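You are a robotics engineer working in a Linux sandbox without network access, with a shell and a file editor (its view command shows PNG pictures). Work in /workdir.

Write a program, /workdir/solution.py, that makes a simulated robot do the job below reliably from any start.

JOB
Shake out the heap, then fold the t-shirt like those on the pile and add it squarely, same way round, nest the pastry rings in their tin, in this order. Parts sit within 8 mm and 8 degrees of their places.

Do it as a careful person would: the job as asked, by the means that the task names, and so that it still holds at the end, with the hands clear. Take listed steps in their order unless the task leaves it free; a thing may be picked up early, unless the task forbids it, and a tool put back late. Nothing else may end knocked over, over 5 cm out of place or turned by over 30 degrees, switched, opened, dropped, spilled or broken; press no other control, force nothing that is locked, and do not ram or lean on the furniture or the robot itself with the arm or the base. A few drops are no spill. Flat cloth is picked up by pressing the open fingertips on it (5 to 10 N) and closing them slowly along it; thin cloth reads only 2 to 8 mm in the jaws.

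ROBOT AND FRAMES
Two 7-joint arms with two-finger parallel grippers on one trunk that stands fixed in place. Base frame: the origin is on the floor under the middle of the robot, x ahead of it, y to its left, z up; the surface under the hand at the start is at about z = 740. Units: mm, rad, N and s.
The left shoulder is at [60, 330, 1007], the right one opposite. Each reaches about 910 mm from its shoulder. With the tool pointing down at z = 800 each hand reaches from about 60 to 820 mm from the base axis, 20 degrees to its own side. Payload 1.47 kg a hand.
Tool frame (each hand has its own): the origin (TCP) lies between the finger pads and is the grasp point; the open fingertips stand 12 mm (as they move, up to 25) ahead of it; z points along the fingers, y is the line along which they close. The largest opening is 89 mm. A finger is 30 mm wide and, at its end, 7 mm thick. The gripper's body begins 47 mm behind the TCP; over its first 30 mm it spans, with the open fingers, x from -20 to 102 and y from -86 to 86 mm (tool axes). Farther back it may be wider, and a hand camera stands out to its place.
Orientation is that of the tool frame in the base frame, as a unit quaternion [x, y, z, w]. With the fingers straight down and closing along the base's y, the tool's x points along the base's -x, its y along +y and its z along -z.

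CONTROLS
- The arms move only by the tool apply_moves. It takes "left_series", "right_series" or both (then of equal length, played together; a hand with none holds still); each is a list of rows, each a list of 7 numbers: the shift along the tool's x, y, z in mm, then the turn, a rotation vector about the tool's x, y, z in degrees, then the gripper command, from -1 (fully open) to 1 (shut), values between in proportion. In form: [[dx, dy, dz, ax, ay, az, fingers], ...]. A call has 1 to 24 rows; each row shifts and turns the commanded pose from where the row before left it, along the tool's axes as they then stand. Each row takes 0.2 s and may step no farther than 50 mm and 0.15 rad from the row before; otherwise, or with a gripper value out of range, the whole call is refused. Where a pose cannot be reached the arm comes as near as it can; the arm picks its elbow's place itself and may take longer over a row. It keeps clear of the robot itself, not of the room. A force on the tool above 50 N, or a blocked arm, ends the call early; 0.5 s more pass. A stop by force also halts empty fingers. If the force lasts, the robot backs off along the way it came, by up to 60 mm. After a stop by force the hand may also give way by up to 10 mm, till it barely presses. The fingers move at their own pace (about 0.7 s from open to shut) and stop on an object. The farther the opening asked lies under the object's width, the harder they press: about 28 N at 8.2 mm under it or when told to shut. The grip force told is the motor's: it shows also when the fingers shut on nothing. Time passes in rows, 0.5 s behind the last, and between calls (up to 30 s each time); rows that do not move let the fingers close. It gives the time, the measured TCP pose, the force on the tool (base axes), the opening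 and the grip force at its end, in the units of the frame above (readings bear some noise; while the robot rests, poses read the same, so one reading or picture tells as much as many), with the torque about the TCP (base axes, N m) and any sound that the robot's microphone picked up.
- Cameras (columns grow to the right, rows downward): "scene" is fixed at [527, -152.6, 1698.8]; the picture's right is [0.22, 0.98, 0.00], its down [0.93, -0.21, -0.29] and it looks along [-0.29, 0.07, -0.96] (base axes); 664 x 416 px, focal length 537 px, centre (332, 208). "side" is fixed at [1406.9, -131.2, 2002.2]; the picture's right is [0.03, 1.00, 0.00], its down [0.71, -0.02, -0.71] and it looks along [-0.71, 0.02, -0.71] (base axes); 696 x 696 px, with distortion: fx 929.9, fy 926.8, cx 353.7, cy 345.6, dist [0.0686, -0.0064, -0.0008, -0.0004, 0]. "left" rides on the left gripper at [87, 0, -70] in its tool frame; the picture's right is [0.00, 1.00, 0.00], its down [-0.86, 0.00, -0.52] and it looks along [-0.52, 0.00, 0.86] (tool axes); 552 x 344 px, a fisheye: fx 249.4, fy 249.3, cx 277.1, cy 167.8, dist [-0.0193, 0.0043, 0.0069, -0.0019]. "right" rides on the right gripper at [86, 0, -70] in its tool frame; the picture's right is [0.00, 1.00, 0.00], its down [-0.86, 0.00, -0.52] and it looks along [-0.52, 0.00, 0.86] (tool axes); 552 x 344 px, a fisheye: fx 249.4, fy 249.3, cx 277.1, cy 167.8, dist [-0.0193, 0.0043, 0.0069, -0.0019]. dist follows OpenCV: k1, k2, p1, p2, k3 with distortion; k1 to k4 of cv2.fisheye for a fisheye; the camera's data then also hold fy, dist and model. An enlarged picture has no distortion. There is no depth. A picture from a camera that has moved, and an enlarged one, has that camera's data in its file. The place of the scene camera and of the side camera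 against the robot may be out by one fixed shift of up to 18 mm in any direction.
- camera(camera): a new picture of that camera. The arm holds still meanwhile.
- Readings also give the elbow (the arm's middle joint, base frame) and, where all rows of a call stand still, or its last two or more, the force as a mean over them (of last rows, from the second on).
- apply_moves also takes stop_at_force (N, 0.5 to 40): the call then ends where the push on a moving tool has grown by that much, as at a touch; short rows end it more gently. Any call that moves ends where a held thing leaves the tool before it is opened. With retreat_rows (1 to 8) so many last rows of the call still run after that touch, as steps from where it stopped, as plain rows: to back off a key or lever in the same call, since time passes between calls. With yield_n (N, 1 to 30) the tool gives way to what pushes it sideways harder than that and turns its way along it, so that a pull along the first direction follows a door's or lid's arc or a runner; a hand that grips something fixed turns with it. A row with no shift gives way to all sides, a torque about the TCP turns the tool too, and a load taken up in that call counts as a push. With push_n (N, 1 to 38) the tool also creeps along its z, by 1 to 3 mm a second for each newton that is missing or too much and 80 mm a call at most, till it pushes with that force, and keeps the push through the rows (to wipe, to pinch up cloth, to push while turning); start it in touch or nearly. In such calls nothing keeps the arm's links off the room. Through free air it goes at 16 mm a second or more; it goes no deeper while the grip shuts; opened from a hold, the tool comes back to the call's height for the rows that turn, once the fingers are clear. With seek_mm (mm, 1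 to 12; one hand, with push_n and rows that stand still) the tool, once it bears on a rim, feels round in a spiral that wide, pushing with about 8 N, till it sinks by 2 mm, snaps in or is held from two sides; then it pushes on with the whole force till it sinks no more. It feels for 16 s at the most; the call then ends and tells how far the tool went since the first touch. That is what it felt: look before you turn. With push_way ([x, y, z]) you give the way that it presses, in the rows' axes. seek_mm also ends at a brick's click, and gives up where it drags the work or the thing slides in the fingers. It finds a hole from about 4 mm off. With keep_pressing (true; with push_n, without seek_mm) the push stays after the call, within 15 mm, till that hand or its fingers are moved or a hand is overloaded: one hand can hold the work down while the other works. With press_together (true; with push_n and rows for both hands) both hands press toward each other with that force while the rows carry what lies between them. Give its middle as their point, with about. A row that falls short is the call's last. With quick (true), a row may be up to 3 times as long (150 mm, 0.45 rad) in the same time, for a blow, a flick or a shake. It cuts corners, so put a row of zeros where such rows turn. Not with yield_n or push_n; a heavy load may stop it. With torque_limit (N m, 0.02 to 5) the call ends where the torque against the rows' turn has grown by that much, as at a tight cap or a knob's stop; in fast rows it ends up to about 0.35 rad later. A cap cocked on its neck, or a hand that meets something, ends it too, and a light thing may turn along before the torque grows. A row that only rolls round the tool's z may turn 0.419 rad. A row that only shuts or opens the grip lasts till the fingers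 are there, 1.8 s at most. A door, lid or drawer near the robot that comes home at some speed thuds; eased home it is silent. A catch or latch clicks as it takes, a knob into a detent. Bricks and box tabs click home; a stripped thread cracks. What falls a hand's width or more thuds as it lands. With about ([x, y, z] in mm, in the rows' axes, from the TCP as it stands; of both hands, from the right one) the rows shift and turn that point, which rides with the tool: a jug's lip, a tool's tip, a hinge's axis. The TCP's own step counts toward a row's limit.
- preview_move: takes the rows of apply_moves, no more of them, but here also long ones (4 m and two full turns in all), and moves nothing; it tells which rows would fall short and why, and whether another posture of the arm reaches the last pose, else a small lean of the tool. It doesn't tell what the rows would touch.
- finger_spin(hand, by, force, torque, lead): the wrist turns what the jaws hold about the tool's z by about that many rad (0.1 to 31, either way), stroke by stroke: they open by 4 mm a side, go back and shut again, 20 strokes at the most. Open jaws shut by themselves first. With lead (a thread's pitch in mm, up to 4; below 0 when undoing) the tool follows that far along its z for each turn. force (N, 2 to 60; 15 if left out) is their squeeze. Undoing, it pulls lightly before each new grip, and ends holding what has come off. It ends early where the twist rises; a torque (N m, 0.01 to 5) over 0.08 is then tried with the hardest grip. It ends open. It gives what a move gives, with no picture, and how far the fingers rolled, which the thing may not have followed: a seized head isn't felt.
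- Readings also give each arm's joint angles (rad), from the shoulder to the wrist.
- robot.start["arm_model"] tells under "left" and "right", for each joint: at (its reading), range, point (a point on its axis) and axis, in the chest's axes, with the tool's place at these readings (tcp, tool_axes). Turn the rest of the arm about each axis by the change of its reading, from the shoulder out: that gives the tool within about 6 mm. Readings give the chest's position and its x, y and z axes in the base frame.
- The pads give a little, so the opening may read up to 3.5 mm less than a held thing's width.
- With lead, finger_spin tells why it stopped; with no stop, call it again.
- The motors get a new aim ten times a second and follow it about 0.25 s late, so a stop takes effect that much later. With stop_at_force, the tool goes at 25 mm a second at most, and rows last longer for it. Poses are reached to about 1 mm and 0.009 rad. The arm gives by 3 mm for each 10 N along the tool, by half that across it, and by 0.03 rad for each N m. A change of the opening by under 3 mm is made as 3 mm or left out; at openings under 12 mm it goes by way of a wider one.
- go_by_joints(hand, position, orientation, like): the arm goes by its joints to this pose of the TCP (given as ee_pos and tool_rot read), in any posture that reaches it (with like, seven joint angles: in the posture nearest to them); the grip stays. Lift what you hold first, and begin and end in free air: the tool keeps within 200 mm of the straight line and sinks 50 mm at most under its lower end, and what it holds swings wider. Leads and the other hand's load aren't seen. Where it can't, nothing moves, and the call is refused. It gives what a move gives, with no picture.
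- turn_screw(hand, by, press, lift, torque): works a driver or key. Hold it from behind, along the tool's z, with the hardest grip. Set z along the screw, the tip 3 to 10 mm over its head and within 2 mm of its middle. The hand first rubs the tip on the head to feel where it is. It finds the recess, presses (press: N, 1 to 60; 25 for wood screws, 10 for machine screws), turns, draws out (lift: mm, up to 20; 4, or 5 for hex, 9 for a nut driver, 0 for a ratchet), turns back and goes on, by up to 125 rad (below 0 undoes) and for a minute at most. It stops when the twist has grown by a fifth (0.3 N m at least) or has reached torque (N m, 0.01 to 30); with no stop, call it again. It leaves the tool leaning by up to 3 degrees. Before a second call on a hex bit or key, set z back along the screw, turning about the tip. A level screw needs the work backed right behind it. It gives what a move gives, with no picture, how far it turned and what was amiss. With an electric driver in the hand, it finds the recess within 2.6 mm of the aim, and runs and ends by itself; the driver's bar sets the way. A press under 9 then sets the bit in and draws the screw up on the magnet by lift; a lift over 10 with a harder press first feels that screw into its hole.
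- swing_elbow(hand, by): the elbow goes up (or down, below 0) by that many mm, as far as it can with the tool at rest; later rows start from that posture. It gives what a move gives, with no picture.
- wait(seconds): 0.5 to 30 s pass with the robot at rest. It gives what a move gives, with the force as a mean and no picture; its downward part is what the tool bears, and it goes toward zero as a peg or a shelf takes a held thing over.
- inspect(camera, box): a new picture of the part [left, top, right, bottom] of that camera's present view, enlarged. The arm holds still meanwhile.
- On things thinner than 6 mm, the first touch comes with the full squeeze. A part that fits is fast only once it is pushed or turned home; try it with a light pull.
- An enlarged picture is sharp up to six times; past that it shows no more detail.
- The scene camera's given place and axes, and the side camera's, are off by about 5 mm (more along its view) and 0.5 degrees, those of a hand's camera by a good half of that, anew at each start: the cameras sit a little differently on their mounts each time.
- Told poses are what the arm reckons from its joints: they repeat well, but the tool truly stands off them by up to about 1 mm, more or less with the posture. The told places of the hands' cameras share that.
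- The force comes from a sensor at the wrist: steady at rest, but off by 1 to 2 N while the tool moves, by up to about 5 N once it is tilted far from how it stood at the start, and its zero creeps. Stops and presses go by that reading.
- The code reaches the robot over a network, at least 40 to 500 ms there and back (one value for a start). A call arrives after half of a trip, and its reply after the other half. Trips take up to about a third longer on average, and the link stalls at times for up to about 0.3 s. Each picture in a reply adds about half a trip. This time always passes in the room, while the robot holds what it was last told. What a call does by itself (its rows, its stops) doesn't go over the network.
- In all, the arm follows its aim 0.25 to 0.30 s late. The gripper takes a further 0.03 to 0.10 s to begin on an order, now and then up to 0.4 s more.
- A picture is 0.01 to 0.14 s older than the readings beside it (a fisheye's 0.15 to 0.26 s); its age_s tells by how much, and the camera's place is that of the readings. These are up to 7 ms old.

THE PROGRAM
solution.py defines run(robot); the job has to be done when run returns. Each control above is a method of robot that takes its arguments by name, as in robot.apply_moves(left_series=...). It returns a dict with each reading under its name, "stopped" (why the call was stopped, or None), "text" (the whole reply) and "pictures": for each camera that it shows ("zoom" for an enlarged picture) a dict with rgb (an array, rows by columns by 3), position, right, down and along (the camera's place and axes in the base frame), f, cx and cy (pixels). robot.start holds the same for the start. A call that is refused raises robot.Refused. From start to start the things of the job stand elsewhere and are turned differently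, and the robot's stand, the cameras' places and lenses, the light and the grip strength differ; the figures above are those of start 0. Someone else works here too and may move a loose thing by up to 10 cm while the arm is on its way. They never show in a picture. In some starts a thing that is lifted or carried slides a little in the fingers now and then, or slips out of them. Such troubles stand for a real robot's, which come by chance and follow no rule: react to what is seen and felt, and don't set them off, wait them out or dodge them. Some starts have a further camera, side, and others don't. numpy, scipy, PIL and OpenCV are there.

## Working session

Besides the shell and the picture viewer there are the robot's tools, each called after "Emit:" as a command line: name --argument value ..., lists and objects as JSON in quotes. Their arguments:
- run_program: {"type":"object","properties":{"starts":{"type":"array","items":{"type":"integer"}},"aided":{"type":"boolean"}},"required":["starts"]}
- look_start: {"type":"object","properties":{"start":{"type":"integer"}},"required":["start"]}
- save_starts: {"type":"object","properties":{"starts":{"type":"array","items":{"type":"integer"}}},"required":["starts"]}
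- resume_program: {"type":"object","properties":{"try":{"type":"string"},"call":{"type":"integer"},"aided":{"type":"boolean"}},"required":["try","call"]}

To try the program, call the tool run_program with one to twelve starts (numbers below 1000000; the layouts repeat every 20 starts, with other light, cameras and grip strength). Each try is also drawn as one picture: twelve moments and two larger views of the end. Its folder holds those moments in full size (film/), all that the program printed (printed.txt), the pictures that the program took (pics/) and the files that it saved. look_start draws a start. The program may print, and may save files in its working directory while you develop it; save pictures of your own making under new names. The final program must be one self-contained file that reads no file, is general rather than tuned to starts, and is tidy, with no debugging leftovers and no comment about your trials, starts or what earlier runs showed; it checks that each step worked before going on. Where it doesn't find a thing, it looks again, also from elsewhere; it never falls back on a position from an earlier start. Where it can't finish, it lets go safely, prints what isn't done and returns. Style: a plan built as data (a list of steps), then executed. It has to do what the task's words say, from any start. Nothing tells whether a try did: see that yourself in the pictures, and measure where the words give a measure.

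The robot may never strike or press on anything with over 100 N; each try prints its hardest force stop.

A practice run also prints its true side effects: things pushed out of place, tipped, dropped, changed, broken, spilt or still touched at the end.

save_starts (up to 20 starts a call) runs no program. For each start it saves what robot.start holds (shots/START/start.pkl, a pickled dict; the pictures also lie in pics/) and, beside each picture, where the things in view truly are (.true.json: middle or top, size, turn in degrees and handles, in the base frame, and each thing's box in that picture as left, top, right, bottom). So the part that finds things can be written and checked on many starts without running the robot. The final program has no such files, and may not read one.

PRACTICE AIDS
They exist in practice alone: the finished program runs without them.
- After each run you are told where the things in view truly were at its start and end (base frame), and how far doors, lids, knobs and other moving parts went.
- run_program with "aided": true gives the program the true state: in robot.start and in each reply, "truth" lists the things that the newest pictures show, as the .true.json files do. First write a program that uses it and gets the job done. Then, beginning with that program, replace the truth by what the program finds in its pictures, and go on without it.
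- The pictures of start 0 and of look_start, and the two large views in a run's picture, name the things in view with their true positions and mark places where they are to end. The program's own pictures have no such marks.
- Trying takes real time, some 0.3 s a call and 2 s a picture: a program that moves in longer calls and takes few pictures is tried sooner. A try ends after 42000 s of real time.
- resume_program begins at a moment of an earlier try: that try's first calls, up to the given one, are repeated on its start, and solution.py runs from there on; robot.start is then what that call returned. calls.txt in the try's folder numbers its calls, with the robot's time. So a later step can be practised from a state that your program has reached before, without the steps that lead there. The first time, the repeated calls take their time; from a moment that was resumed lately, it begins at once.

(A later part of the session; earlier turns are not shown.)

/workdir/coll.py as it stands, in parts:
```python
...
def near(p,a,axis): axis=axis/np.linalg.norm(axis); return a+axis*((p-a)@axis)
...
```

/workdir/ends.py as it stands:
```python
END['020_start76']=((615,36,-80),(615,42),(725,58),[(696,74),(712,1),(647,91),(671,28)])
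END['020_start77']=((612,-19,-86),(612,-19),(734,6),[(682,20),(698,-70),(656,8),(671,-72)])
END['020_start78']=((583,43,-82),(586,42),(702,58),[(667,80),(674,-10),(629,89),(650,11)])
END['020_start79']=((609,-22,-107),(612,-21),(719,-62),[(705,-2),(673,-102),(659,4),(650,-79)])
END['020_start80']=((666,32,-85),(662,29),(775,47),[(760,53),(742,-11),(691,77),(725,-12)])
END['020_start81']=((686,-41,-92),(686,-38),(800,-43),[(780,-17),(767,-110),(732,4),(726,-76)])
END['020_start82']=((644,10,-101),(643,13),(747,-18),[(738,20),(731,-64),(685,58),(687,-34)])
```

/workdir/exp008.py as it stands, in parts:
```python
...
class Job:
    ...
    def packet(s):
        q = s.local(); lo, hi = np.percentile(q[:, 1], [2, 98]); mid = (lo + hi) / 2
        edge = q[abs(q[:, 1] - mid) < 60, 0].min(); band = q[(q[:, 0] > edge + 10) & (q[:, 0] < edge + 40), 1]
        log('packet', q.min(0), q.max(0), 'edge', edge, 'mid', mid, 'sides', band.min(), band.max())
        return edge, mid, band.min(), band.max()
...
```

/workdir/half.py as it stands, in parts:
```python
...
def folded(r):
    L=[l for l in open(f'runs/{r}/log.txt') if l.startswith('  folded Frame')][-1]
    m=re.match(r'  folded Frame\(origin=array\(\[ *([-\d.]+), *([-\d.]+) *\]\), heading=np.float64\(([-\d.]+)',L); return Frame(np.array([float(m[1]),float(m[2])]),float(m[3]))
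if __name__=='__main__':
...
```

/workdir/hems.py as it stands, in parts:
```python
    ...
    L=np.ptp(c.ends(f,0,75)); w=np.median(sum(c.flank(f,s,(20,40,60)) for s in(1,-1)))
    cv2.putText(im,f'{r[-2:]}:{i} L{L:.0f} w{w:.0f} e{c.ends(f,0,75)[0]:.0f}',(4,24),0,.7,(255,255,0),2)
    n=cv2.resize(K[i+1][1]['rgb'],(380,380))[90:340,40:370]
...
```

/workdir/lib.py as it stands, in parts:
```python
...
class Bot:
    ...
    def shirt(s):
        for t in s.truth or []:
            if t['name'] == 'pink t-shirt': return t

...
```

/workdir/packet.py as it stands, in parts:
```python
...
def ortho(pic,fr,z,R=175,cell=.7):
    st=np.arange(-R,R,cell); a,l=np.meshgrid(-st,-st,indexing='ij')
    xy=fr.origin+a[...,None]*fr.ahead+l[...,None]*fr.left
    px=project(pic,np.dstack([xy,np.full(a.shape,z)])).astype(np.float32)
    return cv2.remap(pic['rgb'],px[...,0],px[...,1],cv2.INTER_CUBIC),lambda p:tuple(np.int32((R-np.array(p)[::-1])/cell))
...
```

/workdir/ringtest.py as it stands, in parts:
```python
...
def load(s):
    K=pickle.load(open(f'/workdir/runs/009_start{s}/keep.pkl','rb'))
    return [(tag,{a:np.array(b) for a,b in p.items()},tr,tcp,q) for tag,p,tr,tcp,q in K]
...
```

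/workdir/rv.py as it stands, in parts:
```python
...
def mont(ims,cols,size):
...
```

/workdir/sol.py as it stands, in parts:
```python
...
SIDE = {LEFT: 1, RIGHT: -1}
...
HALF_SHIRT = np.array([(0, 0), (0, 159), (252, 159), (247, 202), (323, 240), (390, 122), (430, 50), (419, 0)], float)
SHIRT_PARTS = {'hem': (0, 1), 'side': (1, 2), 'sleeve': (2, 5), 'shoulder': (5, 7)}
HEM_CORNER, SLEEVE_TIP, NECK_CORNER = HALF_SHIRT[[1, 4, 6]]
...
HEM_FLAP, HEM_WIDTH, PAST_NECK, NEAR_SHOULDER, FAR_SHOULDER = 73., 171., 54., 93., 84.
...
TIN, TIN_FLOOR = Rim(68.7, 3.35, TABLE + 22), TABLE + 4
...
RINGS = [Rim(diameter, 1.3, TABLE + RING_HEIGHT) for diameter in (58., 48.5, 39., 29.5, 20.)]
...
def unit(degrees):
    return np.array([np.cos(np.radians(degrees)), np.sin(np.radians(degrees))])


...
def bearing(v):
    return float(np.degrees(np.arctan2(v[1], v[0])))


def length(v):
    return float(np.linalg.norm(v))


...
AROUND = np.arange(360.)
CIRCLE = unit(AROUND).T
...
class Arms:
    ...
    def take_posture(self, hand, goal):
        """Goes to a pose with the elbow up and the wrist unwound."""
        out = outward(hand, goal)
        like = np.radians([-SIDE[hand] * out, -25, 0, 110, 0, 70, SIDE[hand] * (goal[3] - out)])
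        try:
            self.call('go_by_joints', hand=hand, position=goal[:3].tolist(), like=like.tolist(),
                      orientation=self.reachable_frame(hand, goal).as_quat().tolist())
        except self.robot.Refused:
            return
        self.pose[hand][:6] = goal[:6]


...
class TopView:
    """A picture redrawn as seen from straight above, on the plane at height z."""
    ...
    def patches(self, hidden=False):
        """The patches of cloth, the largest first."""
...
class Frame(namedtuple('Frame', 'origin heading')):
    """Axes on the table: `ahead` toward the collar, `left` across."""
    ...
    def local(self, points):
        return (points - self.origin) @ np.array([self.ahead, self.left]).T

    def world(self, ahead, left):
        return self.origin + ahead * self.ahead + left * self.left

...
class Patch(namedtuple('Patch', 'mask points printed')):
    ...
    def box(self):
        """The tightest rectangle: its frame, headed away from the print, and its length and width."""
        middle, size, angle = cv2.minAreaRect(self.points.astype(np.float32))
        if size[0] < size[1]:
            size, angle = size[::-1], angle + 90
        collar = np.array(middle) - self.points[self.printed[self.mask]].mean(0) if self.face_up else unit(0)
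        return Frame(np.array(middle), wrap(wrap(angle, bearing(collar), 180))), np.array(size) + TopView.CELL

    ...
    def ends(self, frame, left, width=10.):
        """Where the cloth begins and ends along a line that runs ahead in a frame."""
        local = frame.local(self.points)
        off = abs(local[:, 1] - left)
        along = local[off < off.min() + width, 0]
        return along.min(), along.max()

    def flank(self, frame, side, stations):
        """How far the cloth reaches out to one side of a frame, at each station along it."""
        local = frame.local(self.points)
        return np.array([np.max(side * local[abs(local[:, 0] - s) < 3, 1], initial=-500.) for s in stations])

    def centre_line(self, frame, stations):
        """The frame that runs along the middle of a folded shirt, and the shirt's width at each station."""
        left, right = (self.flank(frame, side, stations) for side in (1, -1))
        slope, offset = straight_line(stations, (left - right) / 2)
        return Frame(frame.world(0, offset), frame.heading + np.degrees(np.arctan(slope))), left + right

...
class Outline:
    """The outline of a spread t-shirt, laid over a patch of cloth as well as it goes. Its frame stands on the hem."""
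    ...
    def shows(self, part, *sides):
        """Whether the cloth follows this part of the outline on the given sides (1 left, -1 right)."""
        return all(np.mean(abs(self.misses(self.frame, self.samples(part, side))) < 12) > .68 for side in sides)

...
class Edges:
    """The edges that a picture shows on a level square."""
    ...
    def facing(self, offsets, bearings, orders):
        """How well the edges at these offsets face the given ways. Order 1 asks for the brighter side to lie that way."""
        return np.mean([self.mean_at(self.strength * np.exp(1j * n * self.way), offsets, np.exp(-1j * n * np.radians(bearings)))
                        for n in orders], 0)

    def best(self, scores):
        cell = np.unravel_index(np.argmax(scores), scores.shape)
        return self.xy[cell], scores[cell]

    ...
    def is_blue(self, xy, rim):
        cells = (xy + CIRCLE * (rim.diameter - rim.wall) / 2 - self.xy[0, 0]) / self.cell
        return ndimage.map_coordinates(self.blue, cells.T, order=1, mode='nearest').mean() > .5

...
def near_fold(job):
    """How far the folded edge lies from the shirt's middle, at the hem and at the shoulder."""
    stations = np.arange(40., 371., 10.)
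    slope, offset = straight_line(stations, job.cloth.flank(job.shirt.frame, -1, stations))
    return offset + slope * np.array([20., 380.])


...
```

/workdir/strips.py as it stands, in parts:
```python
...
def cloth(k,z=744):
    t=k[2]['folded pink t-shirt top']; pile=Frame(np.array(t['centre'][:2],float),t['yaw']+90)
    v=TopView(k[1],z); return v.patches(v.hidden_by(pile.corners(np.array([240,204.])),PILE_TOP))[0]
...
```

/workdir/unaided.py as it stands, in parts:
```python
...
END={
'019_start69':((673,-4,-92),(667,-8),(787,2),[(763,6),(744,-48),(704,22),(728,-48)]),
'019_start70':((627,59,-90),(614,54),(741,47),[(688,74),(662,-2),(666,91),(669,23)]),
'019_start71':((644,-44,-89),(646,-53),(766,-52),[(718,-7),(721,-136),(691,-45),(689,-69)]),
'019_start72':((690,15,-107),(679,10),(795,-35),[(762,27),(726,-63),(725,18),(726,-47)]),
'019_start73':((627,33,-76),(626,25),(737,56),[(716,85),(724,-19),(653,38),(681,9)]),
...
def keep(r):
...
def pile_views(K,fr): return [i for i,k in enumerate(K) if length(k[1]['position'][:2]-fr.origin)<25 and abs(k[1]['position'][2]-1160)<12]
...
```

View /workdir/viz/r82b.png

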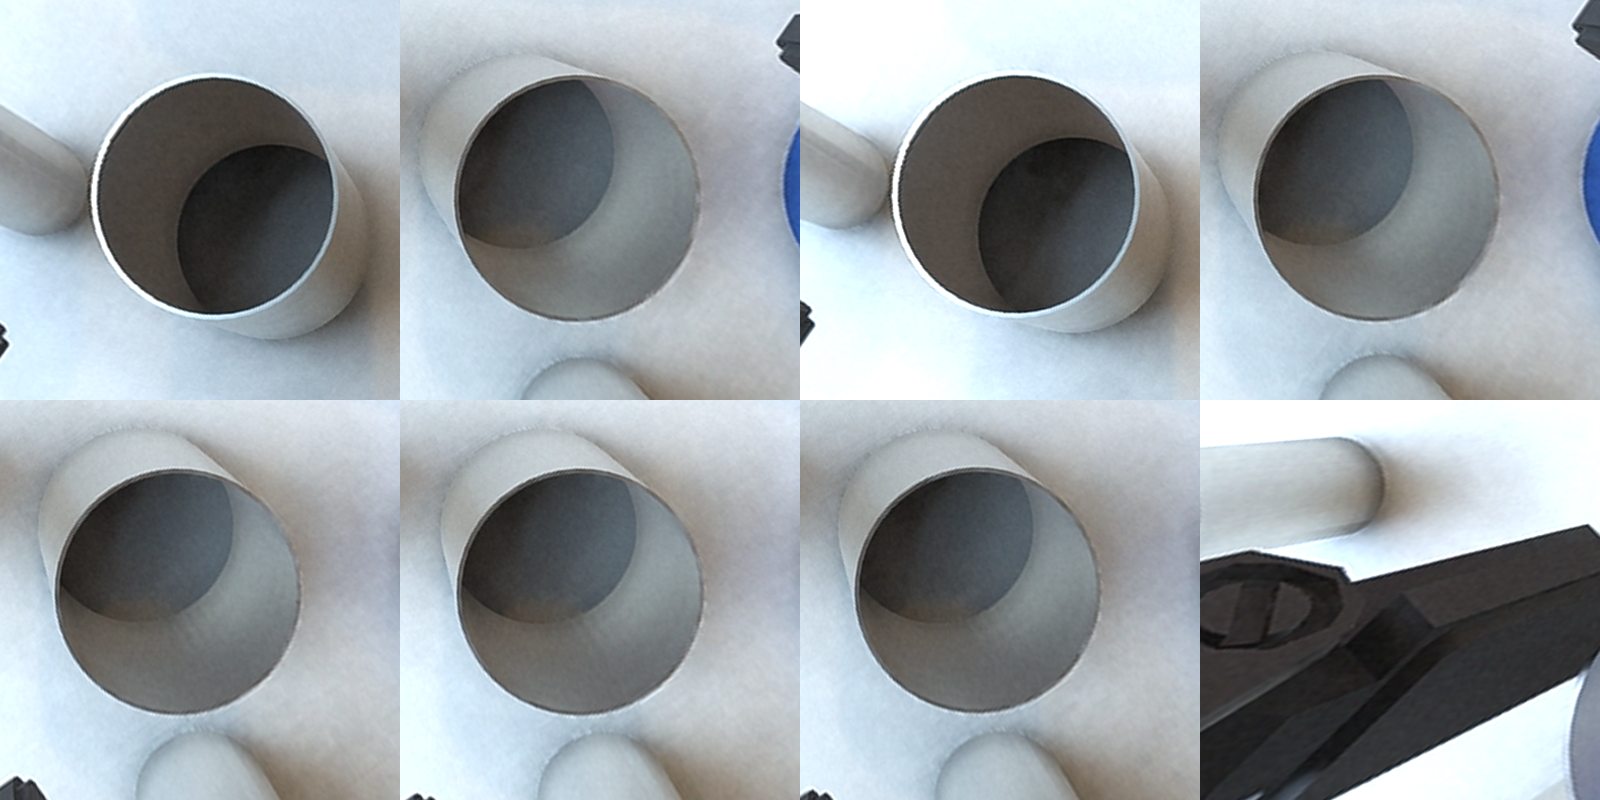

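```bash
cd /workdir; cat > rimset.py <<'E'
"""scores of every ring hypothesis on the close pictures of runs"""
import sys,glob,os,pickle,rv,numpy as np,cv2
from sol import *
def parts(e,r):
    I,O=CIRCLE*(r.diameter/2-r.wall),CIRCLE*r.diameter/2
    i1,o1=e.facing(I,AROUND,(1,)),e.facing(O,AROUND,(1,)); i2,o2=e.facing(I,AROUND,(2,4)),e.facing(O,AROUND,(2,4))
    b=.7*(i1+2*i2)/3+.3*o2; d=.7*(o1+2*o2)/3+.3*i2
    return b,d
res={}
for r in sys.argv[1:]:
    K=rv.load(r); C=[]
    for i,k in enumerate(K):
        p=k[1]
        if 'position' not in p or not 885<p['position'][2]<908 or abs(p['along'][2]+.86)>.03: continue
        f=f'runs/{r}/pics/{k[0]}_zoom.png'
        if os.path.exists(f): p['rgb']=cv2.imread(f)[...,::-1]
        xy=p['position'][:2]+86.5*unit(bearing(p['along'])); top=p['position'][2]-128
        kind='tin' if top<766 else 'table' if top<774 else 'nest' if top<778 else None
        if kind: C.append((i,p,xy,kind))
    i,p,xy,kind=C[0]
    D=np.arange(-15.,12.,1.5); S=np.array([[[x.max() for x in parts(Edges(c[1],c[2],772+d,50,.25),RINGS[0])] for d in D] for c in C[:2]])
    old=D[S[:,:,0].sum(0).argmax()]; new=D[S.max(2).sum(0).argmax()]
    print(r,'depth old',old,'new',new,'each',[(D[s[:,0].argmax()],s[:,0].max().round(2),D[s[:,1].argmax()],s[:,1].max().round(2)) for s in S.astype(float)].__repr__().replace('np.float64',''))
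    out=[]
    for i,p,xy,kind in C[2:]:
        if kind=='tin':
            e=Edges(p,xy,762+new,50,.25); b,d=parts(e,TIN); out.append(f'T{b.max()*100:.0f}/{d.max()*100:.0f}')
            e=Edges(p,xy,776+new,45,.25); b,d=parts(e,RINGS[0]); m=np.maximum(b,d); out.append(f'(x{m.max()*100:.0f}{"b" if e.is_blue(e.best(m)[0],RINGS[0]) else ""})'); continue
        sc=[]
        for ring in RINGS:
            e=Edges(p,xy,(772 if kind=='table' else 776)+new,ring.diameter/2+16,.25); b,d=parts(e,ring); sc.append((b.max(),d.max()))
        sc=np.array(sc); m=sc.max(1)
        if kind=='table': n=m.argmax(); out.append(f't{n}:{sc[n,0]*100:.0f}/{sc[n,1]*100:.0f}(x{np.delete(m,n).max()*100:.0f})')
        else: out.append('n['+' '.join(f'{a*100:.0f}/{b*100:.0f}' for a,b in sc)+']')
    print('   ',' '.join(out),flush=True)
E
(python3 rimset.py 020_start7{6,7,8,9} 020_start8{0,1,2} > /tmp/rim20.txt 2>&1 &  python3 rimset.py 019_start{69,70,71,72,73,74,75} > /tmp/rim19.txt 2>&1; wait); cat /tmp/rim20.txt /tmp/rim19.txt
```

```text
020_start76 depth old 0.0 new -1.5 each [((-1.5), (0.98), (-4.5), (0.96)), ((0.0), (0.87), (-1.5), (0.85))]
    T88/86 (x86b) t0:88/87(x56) t0:36/55(x38) n[98/88 43/41 33/33 30/29 23/23] t1:96/87(x51) t0:68/76(x35) n[98/88 99/67 38/38 34/31 32/31] t2:95/89(x49) t1:66/71(x69) n[98/87 99/74 99/70 38/36 33/32] t3:88/90(x44) t1:66/67(x58) n[98/88 99/75 99/76 100/70 38/39] t4:98/97(x27) t2:68/60(x64) n[98/87 99/74 99/76 99/71 100/68]
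020_start77 depth old 4.5 new 4.5 each [((4.5), (0.93), (0.0), (0.81)), ((7.5), (0.77), (4.5), (0.89))]
    T86/78 (x69b) t0:84/91(x42) t0:40/52(x34) n[97/71 39/39 30/35 29/31 23/23] t1:91/74(x50) t0:54/62(x33) n[97/71 99/63 42/37 32/27 24/23] t2:91/84(x37) t0:63/56(x59) n[97/71 99/62 99/67 39/34 30/31] t3:96/94(x35) n[56/45 70/41 67/41 30/27 29/25] n[97/71 99/64 99/70 99/61 38/36] t4:95/90(x23) n[62/45 64/42 71/41 72/46 41/32] n[97/71 99/63 99/68 99/60 99/59]
020_start78 depth old 6.0 new 4.5 each [((4.5), (0.96), (0.0), (0.84)), ((6.0), (0.71), (6.0), (0.75))]
    T70/61 (x73b) t0:91/71(x49) t0:39/54(x32) n[97/74 40/40 32/34 30/30 21/19] t1:4/6(x6) n[97/75 38/38 31/34 29/27 20/21] t1:95/65(x52) t0:53/67(x35) n[97/79 99/65 38/33 29/28 27/27] t2:95/89(x36) t0:59/62(x58) n[97/79 99/64 99/69 37/33 30/24] t3:93/83(x32) t1:66/55(x60) n[97/76 99/66 99/70 99/62 39/32] t4:98/98(x27) n[62/50 61/38 68/39 72/48 37/31] n[97/79 99/64 99/71 99/64 99/62]
020_start79 depth old 3.0 new 3.0 each [((0.0), (0.96), (0.0), (0.88)), ((6.0), (0.79), (3.0), (0.89))]
    T90/85 (x65b) t0:89/94(x47) t0:39/51(x34) n[98/73 40/42 32/31 28/30 23/23] t1:97/98(x49) t0:63/69(x39) n[98/74 99/65 41/37 34/28 31/28] t2:94/88(x39) t1:68/51(x68) n[98/73 99/67 99/61 40/36 31/27] t3:98/97(x40) n[54/47 64/41 65/42 31/27 31/28] n[98/73 99/65 99/68 99/69 39/37] t4:98/97(x28) t3:67/45(x63) n[94/66 99/66 99/65 99/70 99/69]
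020_start80 depth old 4.5 new 3.0 each [((0.0), (0.98), (0.0), (0.98)), ((4.5), (0.84), (3.0), (0.87))]
    T91/82 (x79b) t0:89/89(x44) t0:47/54(x43) n[96/73 47/49 36/37 30/32 26/25] t1:93/75(x48) t0:72/73(x41) n[98/86 99/73 44/45 35/33 33/32] t2:96/87(x37) t1:68/58(x66) n[98/84 100/80 100/73 44/43 30/31] t3:89/92(x33) t1:63/54(x60) n[98/83 100/80 100/78 100/75 38/38] t4:98/97(x24) n[65/51 60/46 69/53 71/51 36/33] n[97/79 100/80 100/78 100/76 100/68]
020_start81 depth old 0.0 new 0.0 each [((-3.0), (0.95), (-4.5), (0.9)), ((0.0), (0.8), (0.0), (0.87))]
    T92/84 (x71b) t0:88/69(x52) t0:48/57(x37) n[97/70 47/49 36/37 30/30 23/25] t1:89/59(x50) t0:64/61(x36) n[97/71 99/69 44/41 35/34 27/26] t2:91/61(x36) t1:68/49(x68) n[97/71 99/73 99/70 46/40 32/29] t3:97/94(x36) n[51/44 64/48 63/41 32/30 32/28] n[97/71 99/71 99/72 99/65 40/37] t4:96/93(x24) t3:72/49(x66) n[93/65 99/72 99/72 99/71 100/68]
020_start82 depth old -4.5 new -4.5 each [((-4.5), (0.97), (-10.5), (0.81)), ((-1.5), (0.77), (-4.5), (0.87))]
    t0:96/58(x47) t0:68/89(x45) T90/87 (x70b) t0:65/85(x43) n[68/54 31/33 21/23 21/19 24/23] T90/89 (x69b) t0:65/89(x47) n[68/53 30/34 24/25 20/21 25/25] T91/89 (x70b) t0:70/89(x43) t0:36/56(x31) n[97/72 40/37 32/29 26/29 24/24] t1:95/77(x50) t0:58/70(x35) n[97/72 99/62 36/33 30/28 27/24] t2:97/97(x41) t0:59/56(x58) n[98/72 99/60 99/70 37/38 30/25] t3:98/97(x32) n[57/50 68/44 67/41 27/27 27/26] n[98/72 99/63 99/71 99/62 38/30] t4:98/96(x25) n[65/53 67/44 76/45 72/43 35/29] n[95/66 99/62 99/70 99/59 99/61]
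019_start69 depth old 1.5 new 1.5 each [((0.0), (0.96), (-3.0), (0.94)), ((1.5), (0.88), (0.0), (0.85))]
    T95/93 (x70b) t0:92/93(x44) t0:42/58(x34) n[96/66 42/40 32/33 28/27 23/22] t1:90/62(x48) t0:77/63(x35) n[97/67 99/68 41/36 31/29 27/28] t2:88/68(x43) n[63/44 79/54 39/31 22/21 27/20] n[96/67 99/72 99/69 36/33 32/27] t3:95/92(x32) t1:63/43(x63) n[95/67 99/69 99/74 99/69 38/33] t4:98/97(x26) n[61/44 59/41 62/41 71/50 36/29] n[94/64 99/70 99/73 99/71 100/64]
019_start70 depth old -6.0 new -7.5 each [((-9.0), (0.96), (-10.5), (0.94)), ((-6.0), (0.78), (-6.0), (0.83))]
    T86/69 (x75b) t0:91/86(x44) t0:42/51(x40) n[98/80 42/44 33/34 30/29 28/27] t1:94/84(x38) t0:68/71(x36) n[98/82 99/70 39/40 31/31 30/28] t2:91/78(x36) t1:64/60(x64) n[98/80 99/77 99/72 40/37 35/29] t3:79/88(x41) n[54/44 70/52 65/43 34/28 33/28] n[97/78 99/76 99/71 99/70 42/36] t4:96/95(x24) t3:70/52(x69) n[96/76 99/76 99/72 99/72 99/65]
019_start71 depth old -1.5 new -3.0 each [((-3.0), (0.96), (-6.0), (0.81)), ((-1.5), (0.77), (-1.5), (0.81))]
    T66/58 (x69b) t0:87/90(x44) t0:34/55(x35) n[97/74 35/37 32/32 28/29 24/26] t1:91/84(x43) t0:50/66(x39) n[98/80 99/63 38/36 31/26 27/26] t2:92/73(x31) t1:58/65(x59) n[98/78 99/62 99/59 37/31 32/28] t3:99/99(x33) t1:59/52(x58) n[98/78 99/62 99/63 99/70 36/35] t4:99/98(x23) t3:65/48(x57) n[97/76 99/62 99/66 100/70 99/59]
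019_start72 depth old 3.0 new 3.0 each [((1.5), (0.97), (-1.5), (0.8)), ((3.0), (0.89), (1.5), (0.87))]
    T90/92 (x63b) t0:87/92(x32) t0:37/54(x34) n[96/70 33/36 29/32 30/27 23/20] t1:92/86(x41) t0:49/64(x32) n[96/71 99/56 36/33 32/26 33/23] t2:98/97(x43) t1:66/47(x64) n[96/71 99/59 99/56 37/31 29/25] t3:98/98(x34) n[91/65 98/58 98/53 37/30 32/23] t3:98/98(x33) t1:68/42(x61) n[96/71 99/59 99/58 99/68 35/30] t4:94/89(x23) n[63/46 67/43 78/44 72/49 37/32] n[96/70 99/58 99/55 99/72 99/65]
019_start73 depth old 3.0 new 1.5 each [((0.0), (0.96), (-1.5), (0.9)), ((3.0), (0.82), (3.0), (0.87))]
    T82/69 (x75b) t0:92/90(x41) t0:34/47(x39) n[97/85 40/40 32/34 29/29 24/27] t1:93/85(x38) t0:55/67(x37) n[98/85 99/69 38/38 30/28 28/28] t2:97/95(x35) t0:56/66(x61) n[98/86 99/70 99/67 38/34 31/26] t3:92/94(x34) t1:61/54(x57) n[98/84 99/70 99/70 99/61 39/33] t4:98/98(x24) n[65/52 62/42 70/42 71/44 37/31] n[97/83 99/71 99/72 99/66 99/56]
019_start74 depth old -7.5 new -7.5 each [((-12.0), (0.98), (-12.0), (0.98)), ((-7.5), (0.76), (-7.5), (0.83))]
    T93/86 (x78b) t0:94/87(x47) t0:39/57(x39) n[97/71 38/40 33/34 28/30 26/24] t1:89/72(x50) t0:74/72(x36) n[97/74 99/71 39/36 32/27 26/25] t2:93/85(x38) t1:69/55(x62) n[97/74 99/78 99/72 39/35 32/30] t3:96/95(x34) t2:62/48(x55) t3:99/67(x97) t4:97/96(x26) t3:72/50(x69) t4:99/68(x99)
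019_start75 depth old 1.5 new 1.5 each [((1.5), (0.99), (-3.0), (0.89)), ((3.0), (0.77), (1.5), (0.87))]
    T93/85 (x75b) t0:90/90(x50) t0:46/62(x36) n[98/80 49/43 36/32 29/32 27/32] t1:93/77(x57) t0:67/75(x38) n[98/81 99/66 44/40 37/33 27/25] t2:97/93(x47) t0:72/73(x66) n[98/80 99/69 99/70 40/41 34/31] t3:97/95(x37) t1:66/59(x61) n[98/79 100/68 100/76 100/66 37/36] t4:98/98(x29) n[65/51 60/43 67/49 71/46 35/31] n[96/76 99/67 99/75 100/67 100/63]
```

```bash
cd /workdir; cat > ripple.py <<'E'
import sys,cv2,numpy as np,rv,strips,packet
from sol import *
from unaided import END,pile_views
ims=[]
for r in END:
    if not any(r.startswith(a) for a in sys.argv[2:]): continue
    K=rv.load(r); (x,y,yaw),*_=END[r]; fr=Frame(np.array([x,y],float),yaw+90.); a,b=pile_views(K,fr)[-2:]
    i3=a-1; j=strips.J(); j.cloth=strips.cloth(K[i3-2]); j.shirt=Outline(j.cloth,-86.,15.); near=near_fold(j)
    c=strips.cloth(K[i3-1],749); f,w=c.centre_line(j.shirt.frame,c.ends(j.shirt.frame,0,40)[0]+np.arange(20.,371.,10.))
    h=strips.cloth(K[i3],752); g,w2=h.centre_line(f,h.ends(f,0,40)[0]+np.arange(30.,181.,6.))
    def lead(c,g):
        end=c.ends(g,0,40)[0]; l,r_=(c.flank(g,s,end+np.arange(20,51,10)).mean() for s in(1,-1)); span=max(l+r_-38,140)
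        e=[c.ends(g,(l-r_-SIDE[hd]*span)/2+8*SIDE[hd],12)[0] for hd in HANDS]; return round((e[0]-e[1])/2,1),round(l+r_)
    out=[]
    for i,z in((a,772),(b,792)):
        v=TopView(K[i][1],z); p=[p for p in v.patches() if p.face_up][0]
        loc=fr.local(v.xy); m=ndimage.binary_erosion(p.mask&v.pink,iterations=3)&ndimage.binary_erosion(p.mask,iterations=8)&(loc[...,0]<45)
        L=np.log(v.rgb[...,0]); sm=lambda s:ndimage.gaussian_filter(L*m,s)/np.maximum(ndimage.gaussian_filter(m*1.,s),1e-6)
        d=(sm(1.5)-sm(8))[m]; out.append((round(100*float(d.std()),1),round(100*float(np.percentile(abs(d),97)),1)))
    print(r[-2:],'near',near.round(),'strip',w[[1,9,18,27,34]].round(),'half',h.box()[1].round(),'turn',round(g.heading-f.heading,1),'lead hem',lead(c,f),'lead fold',lead(h,g),'ripple',out)
    row=[]
    for i,z in((i3-1,749),(i3,752)):
        im,P=packet.ortho(K[i][1],Frame(f.world(215,0),f.heading),z,R=260,cell=1.15); im=np.ascontiguousarray(im[:,115:340]); cv2.putText(im,f'{r[-2:]}:{i}',(4,24),0,.7,(255,255,0),2); row.append(im)
    im,P=packet.ortho(K[b][1],fr,792,R=260,cell=1.15); row.append(im[:,115:340][:,::-1]); ims.append(np.clip(np.hstack(row)*1.25,0,255).astype(np.uint8))
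cv2.imwrite(sys.argv[1],rv.mont(ims,3,660)[...,::-1])
E
python3 ripple.py viz/rip19.png 019; python3 ripple.py viz/rip20.png 020
```

```text
69 near [85. 88.] strip [169. 176. 177. 179. 181.] half [225. 189.] turn 0.3 lead hem (np.float64(0.6), 169) lead fold (np.float64(3.5), 180) ripple [(2.9, 6.0), (4.1, 9.5)]
70 near [82. 96.] strip [171. 175. 173. 175. 177.] half [234. 184.] turn -3.8 lead hem (np.float64(-0.0), 171) lead fold (np.float64(1.8), 178) ripple [(4.1, 8.3), (8.8, 19.2)]
71 near [ 90. 104.] strip [183. 187. 197. 203. 203.] half [238. 215.] turn 1.9 lead hem (np.float64(3.3), 184) lead fold (np.float64(1.8), 201) ripple [(2.4, 4.8), (3.9, 8.4)]
72 near [85. 96.] strip [171. 171. 177. 179. 183.] half [230. 186.] turn -3.4 lead hem (np.float64(2.7), 171) lead fold (np.float64(3.0), 180) ripple [(3.1, 7.3), (5.5, 12.6)]
73 near [87. 97.] strip [186. 188. 196. 198. 198.] half [227. 210.] turn -6.4 lead hem (np.float64(0.0), 186) lead fold (np.float64(5.0), 204) ripple [(3.8, 7.8), (10.7, 22.5)]
74 near [81. 90.] strip [172. 175. 174. 177. 181.] half [232. 186.] turn 0.3 lead hem (np.float64(1.5), 173) lead fold (np.float64(4.0), 176) ripple [(2.9, 6.0), (3.5, 8.1)]
75 near [ 86. 107.] strip [177. 181. 187. 193. 195.] half [228. 200.] turn -2.4 lead hem (np.float64(2.4), 178) lead fold (np.float64(2.2), 189) ripple [(3.3, 7.4), (7.9, 17.8)]
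76 near [78. 99.] strip [171. 171. 177. 179. 181.] half [224. 191.] turn 0.7 lead hem (np.float64(2.7), 171) lead fold (np.float64(1.0), 179) ripple [(2.4, 5.2), (3.4, 6.8)]
77 near [73. 78.] strip [168. 168. 172. 174. 172.] half [232. 182.] turn -0.0 lead hem (np.float64(2.5), 168) lead fold (np.float64(5.1), 174) ripple [(3.4, 6.9), (8.3, 22.5)]
78 near [84. 99.] strip [171. 173. 175. 177. 179.] half [231. 185.] turn -0.0 lead hem (np.float64(1.3), 170) lead fold (np.float64(2.6), 177) ripple [(2.8, 5.5), (6.5, 13.9)]
79 near [88. 98.] strip [169. 178. 179. 179. 181.] half [225. 190.] turn 1.0 lead hem (np.float64(3.9), 170) lead fold (np.float64(0.3), 182) ripple [(3.1, 6.2), (6.5, 15.2)]
80 near [73. 99.] strip [147. 156. 165. 169. 178.] half [226. 182.] turn -6.2 lead hem (np.float64(-2.0), 149) lead fold (np.float64(4.1), 171) ripple [(3.7, 7.5), (5.8, 13.9)]
81 near [77. 98.] strip [165. 167. 171. 173. 179.] half [225. 184.] turn -1.8 lead hem (np.float64(1.9), 165) lead fold (np.float64(2.4), 175) ripple [(3.7, 7.2), (5.2, 11.1)]
82 near [ 75. 108.] strip [166. 170. 176. 180. 184.] half [220. 190.] turn -5.2 lead hem (np.float64(3.9), 168) lead fold (np.float64(0.0), 178) ripple [(2.6, 5.8), (3.1, 6.5)]
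```

View /workdir/viz/rip20.png

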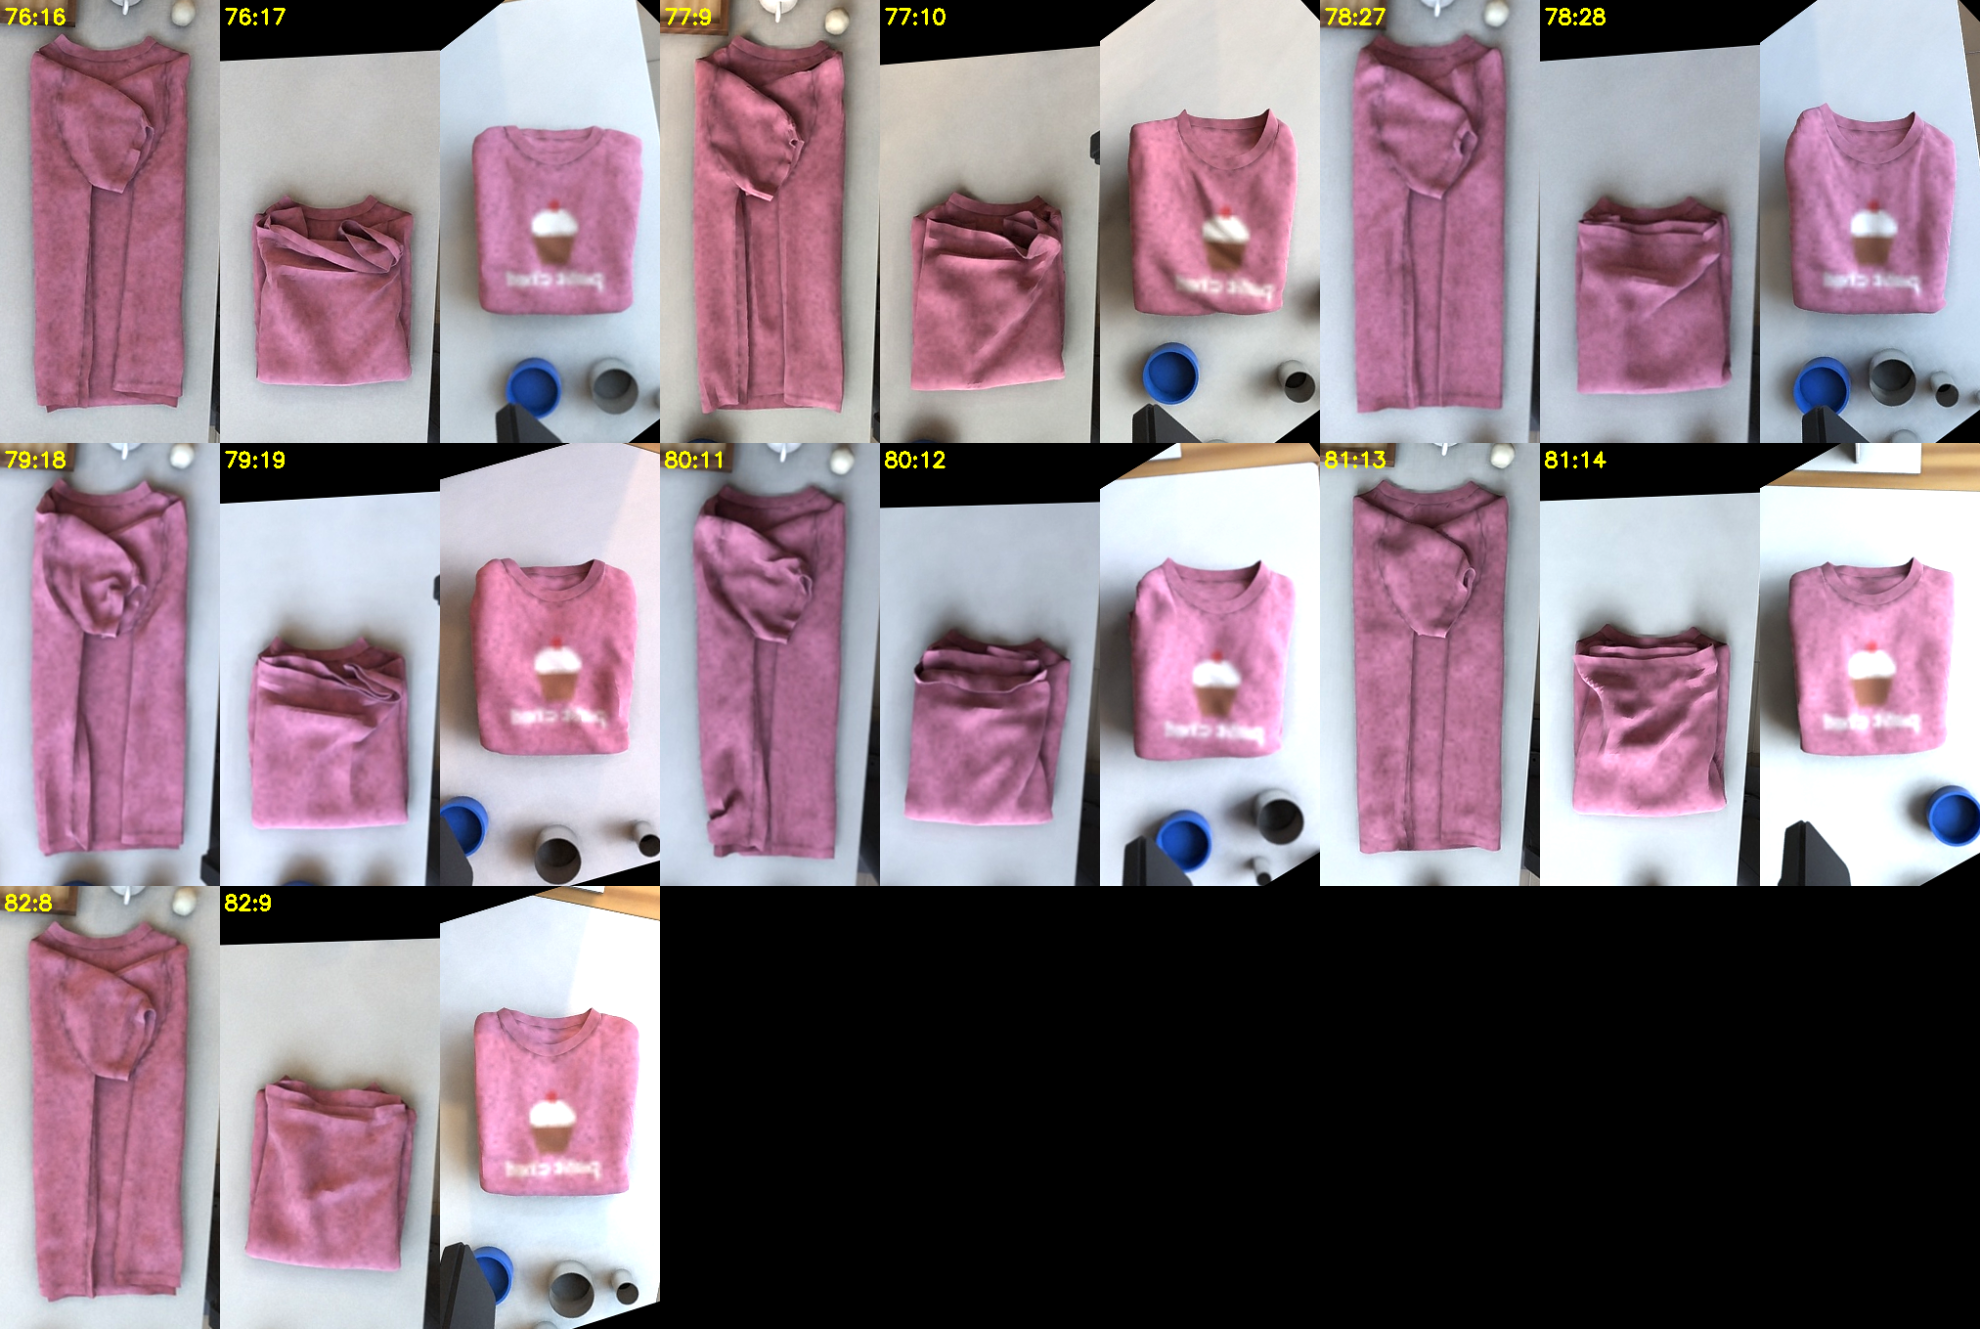

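```bash
cd /workdir; cat > hemprof.py <<'E'
import sys,glob,cv2,numpy as np,rv,strips,packet
from sol import *
ims=[]
for f in sorted(glob.glob('runs/01[789]*/keep.pkl')+glob.glob('runs/02*/keep.pkl')):
    r=f.split('/')[1]; K=rv.load(r)
    for i,k in enumerate(K[:-1]):
        p,q=k[1],K[i+1][1]
        if 'position' not in p or 'position' not in q or 'folded pink t-shirt top' not in k[2]: continue
        if abs(p['position'][2]-1300)>15 or abs(q['position'][2]-1260)>12 or length(q['position'][:2]-[420,-360])>15: continue
        c=strips.cloth(k); fr=Outline(c,0.,21.).frame; v=TopView(p,744)
        h=np.median(c.flank(fr,1,np.arange(50,130,10)))-HEM_FLAP; e=c.ends(fr,h)[0]
        A=np.arange(6.,70.,2.); pts=np.array([[fr.world(e+a,h+l) for l in np.arange(-30,11,2.)] for a in A])
        prof=ndimage.map_coordinates(np.log(v.rgb[...,0]),np.moveaxis((pts-TopView.ORIGIN)/2,-1,0),order=1).mean(1)
        step=100*abs(prof[3:]-prof[:-3]); mid=A[:-3]+3
        c2=strips.cloth(K[i+1]); o=Outline(c2,-86.,15.); ok=all(o.shows(x,1) for x in('hem','side','shoulder'))
        far=step[(mid>20)&(mid<50)]
        print(r[-2:],i,'ok ' if ok else 'BAD',f'{far.max():4.0f}@{mid[(mid>20)&(mid<50)][far.argmax()]:.0f}',' '.join(f'{x:2.0f}' for x in step))
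        im,P=packet.ortho(p,Frame(fr.world(e+30,h),fr.heading),744,R=80,cell=.8); im=np.clip(im*1.4,0,255).astype(np.uint8)
        cv2.putText(im,f'{r[-2:]}:{i} {"ok" if ok else "BAD"} {far.max():.0f}',(4,20),0,.6,(255,255,0),2); ims.append(im)
cv2.imwrite('viz/hemprof.png',rv.mont(ims,9,200)[...,::-1])
E
python3 hemprof.py
```

```text
52 9 ok     9@23 10  2  6  8  6  5  7  9  9  6  2  1  2  2  2  3  3  1  2  4  6  5  4  2  1  1  1  2  2
54 9 ok    12@41 12  1 13 15  7  3  8 10  7  2  1  2  2  4  8 12 12  8  3  0  1  2  2  3  2  2  2  1  0
55 8 ok     8@21 10 15 12  4  3  7  8  4  1  5  4  2  0  0  0  1  1  1  1  0  1  1  1  1  3  3  1  1  1
56 15 BAD   15@39  5  2  5  6  6  2  2  3  0  5 10 10  5  5 12 15 14 12  8  3  3  9 11  5  3  8  8  7  7
57 9 ok     8@43  3  5 10  8  3  3  7  8  5  2  1  2  3  0  4  6  8  8  8  7  6  4  2  0  2  3  3  3  2
58 6 ok    24@35  9 12 10  4  3  6  4  1  6  9  7  2 15 24 22 13  5  0  2  3  4  5  4  3  3  3  2  1  3
62 5 ok    23@35  7  8  6  4  3  4  4  4  5  8 11  4 12 23 21 10  4  4  4  4  4  3  2  1  0  0  1  2  2
63 6 ok    14@45 14 17  8 10 24 21  7  2  7 11  9  3  2  2  0  1  4 10 14 11  4  1  2  3  5  6  6  3  0
64 5 ok     7@25  8 11  5  1  5  5  1  4  7  5  2  0  1  1  2  2  1  0  2  4  4  3  2  1  0  1  2  2  1
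65 13 ok    11@27 10  8  0 10 14 11  3  3  8 11  8  1  3  0  4  4  1  6  9  8  4  1  0  2  4  3  1  5  7
66 6 BAD   33@27 12  5  4 20 38 44 28  3 27 33 24 13  6  1  1  0  4  6  4  1  1  1  2  5  7  7  6  6  7
66 16 BAD    4@27  2  7 11  7  3  1  0  2  4  4  2  1  2  2  2  2  2  1  0  2  3  2  1  0  0  1  2  3  2
67 6 ok    28@29  8 10 11  9  8 12 15  8  8 24 28 20 10  2  5 13 15  7  5 11  9  3  0  0  0  0  0  1  1
68 6 BAD   17@21  9  7  2  6 17 21 17  6  1  5  7  7  5  3  0  6 12 14  8  3 12 18 24 27 25 19 12  7  4
69 6 ok    30@25 10  8  7  9 14 13  2 21 30 25 14  7  3  1  0  1  1  1  1  1  0  1  2  2  1  0  0  0  0
70 5 ok    11@27  3  8  5  4 10 11  6  3  9 11  8  5  2  1  1  0  0  1  1  1  1  1  2  3  4  3  2  0  1
71 6 ok     9@41  5  8 10  9  4  0  4  8  9  6  2  3  5  4  1  7  9  7  4  3  1  0  0  0  0  0  1  1  1
72 5 ok    42@25  8 14 19 22 20 11  9 30 42 35 19  5  5 14 17 10  2  9  9  7  5  2  0  1  1  1  1  1  0
73 5 ok    13@25  8  6  2  9 11  8  1  9 13 13 10  6  3  0  1  2  0  1  3  3  2  1  0  0  1  2  3  2  1
74 22 ok    14@31  8  9  7  3  1  5  9 10  6  1  9 14 13  8  3  1  1  4  8 10  9  7  5  5  5  4  1  0  1
75 6 BAD   30@21 18 22 19  6 12 26 30 24 15  5  3  9 11  8  1  5  8  7  4  1  0  0  1  0  1  1  0  0  0
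75 17 ok     7@23  6  1  6  7  5  1  6  7  3  1  0  0  0  0  1  2  2  0  1  0  1  1  0  1  2  1  0  0  0
76 7 BAD   20@33  5  8  6  0  5  5  1  2  4  6 10 16 20 18  6  9 17 17 12  8  6  4  4  6  7  6  4  3  3
76 14 ok    26@23 14 19 21 14  1 12 23 26 24 16  9  3  1  3  3  2  2  2  3  4  2  0  1  0  0  1  3  3  2
77 6 ok    54@49  8  7  3  1  1  3  6  4  2  1  3  6  7  8 11 16 20 17  4 34 54 48 27  8  0  3  6  8  9
78 6 BAD   15@27 11  5  1  2  4  3  3 10 14 15 14 11  5  2  7 11 12 12 11  6  2  0  0  1  1  2  4  4  4
78 24 ok     3@21  6  6  2  4  7  5  3  1  0  0  0  0  0  0  1  2  2  1  1  0  1  1  1  1  1  0  1  1  1
79 6 BAD   21@33  4  7  7  3  2  4  2  2  6 10 15 19 21 15  3 10 19 21 19 15  9  4  1  0  1  3  3  2  0
79 14 BAD   12@21  1  1  1  6 13 15 12  6  1  4  5  2  3  5  3  1  1  2  2  2  2  2  3  3  3  4  5  7  9
80 8 BAD    8@49  4  8  7  2  3  6  6  2  4  6  5  3  0  2  5  6  6  4  1  6  8  6  2  1  2  1  0  1  2
81 11 ok     9@21  5  0  4  7  4  3  9  9  5  2  0  1  1  1  1  2  1  0  1  1  2  1  1  3  3  3  2  3  3
82 6 ok     6@25 19 15  4  3  7  9  5  2  6  5  2  0  0  0  0  0  1  1  1  0  1  1  1  0  0  1  2  3  2
```

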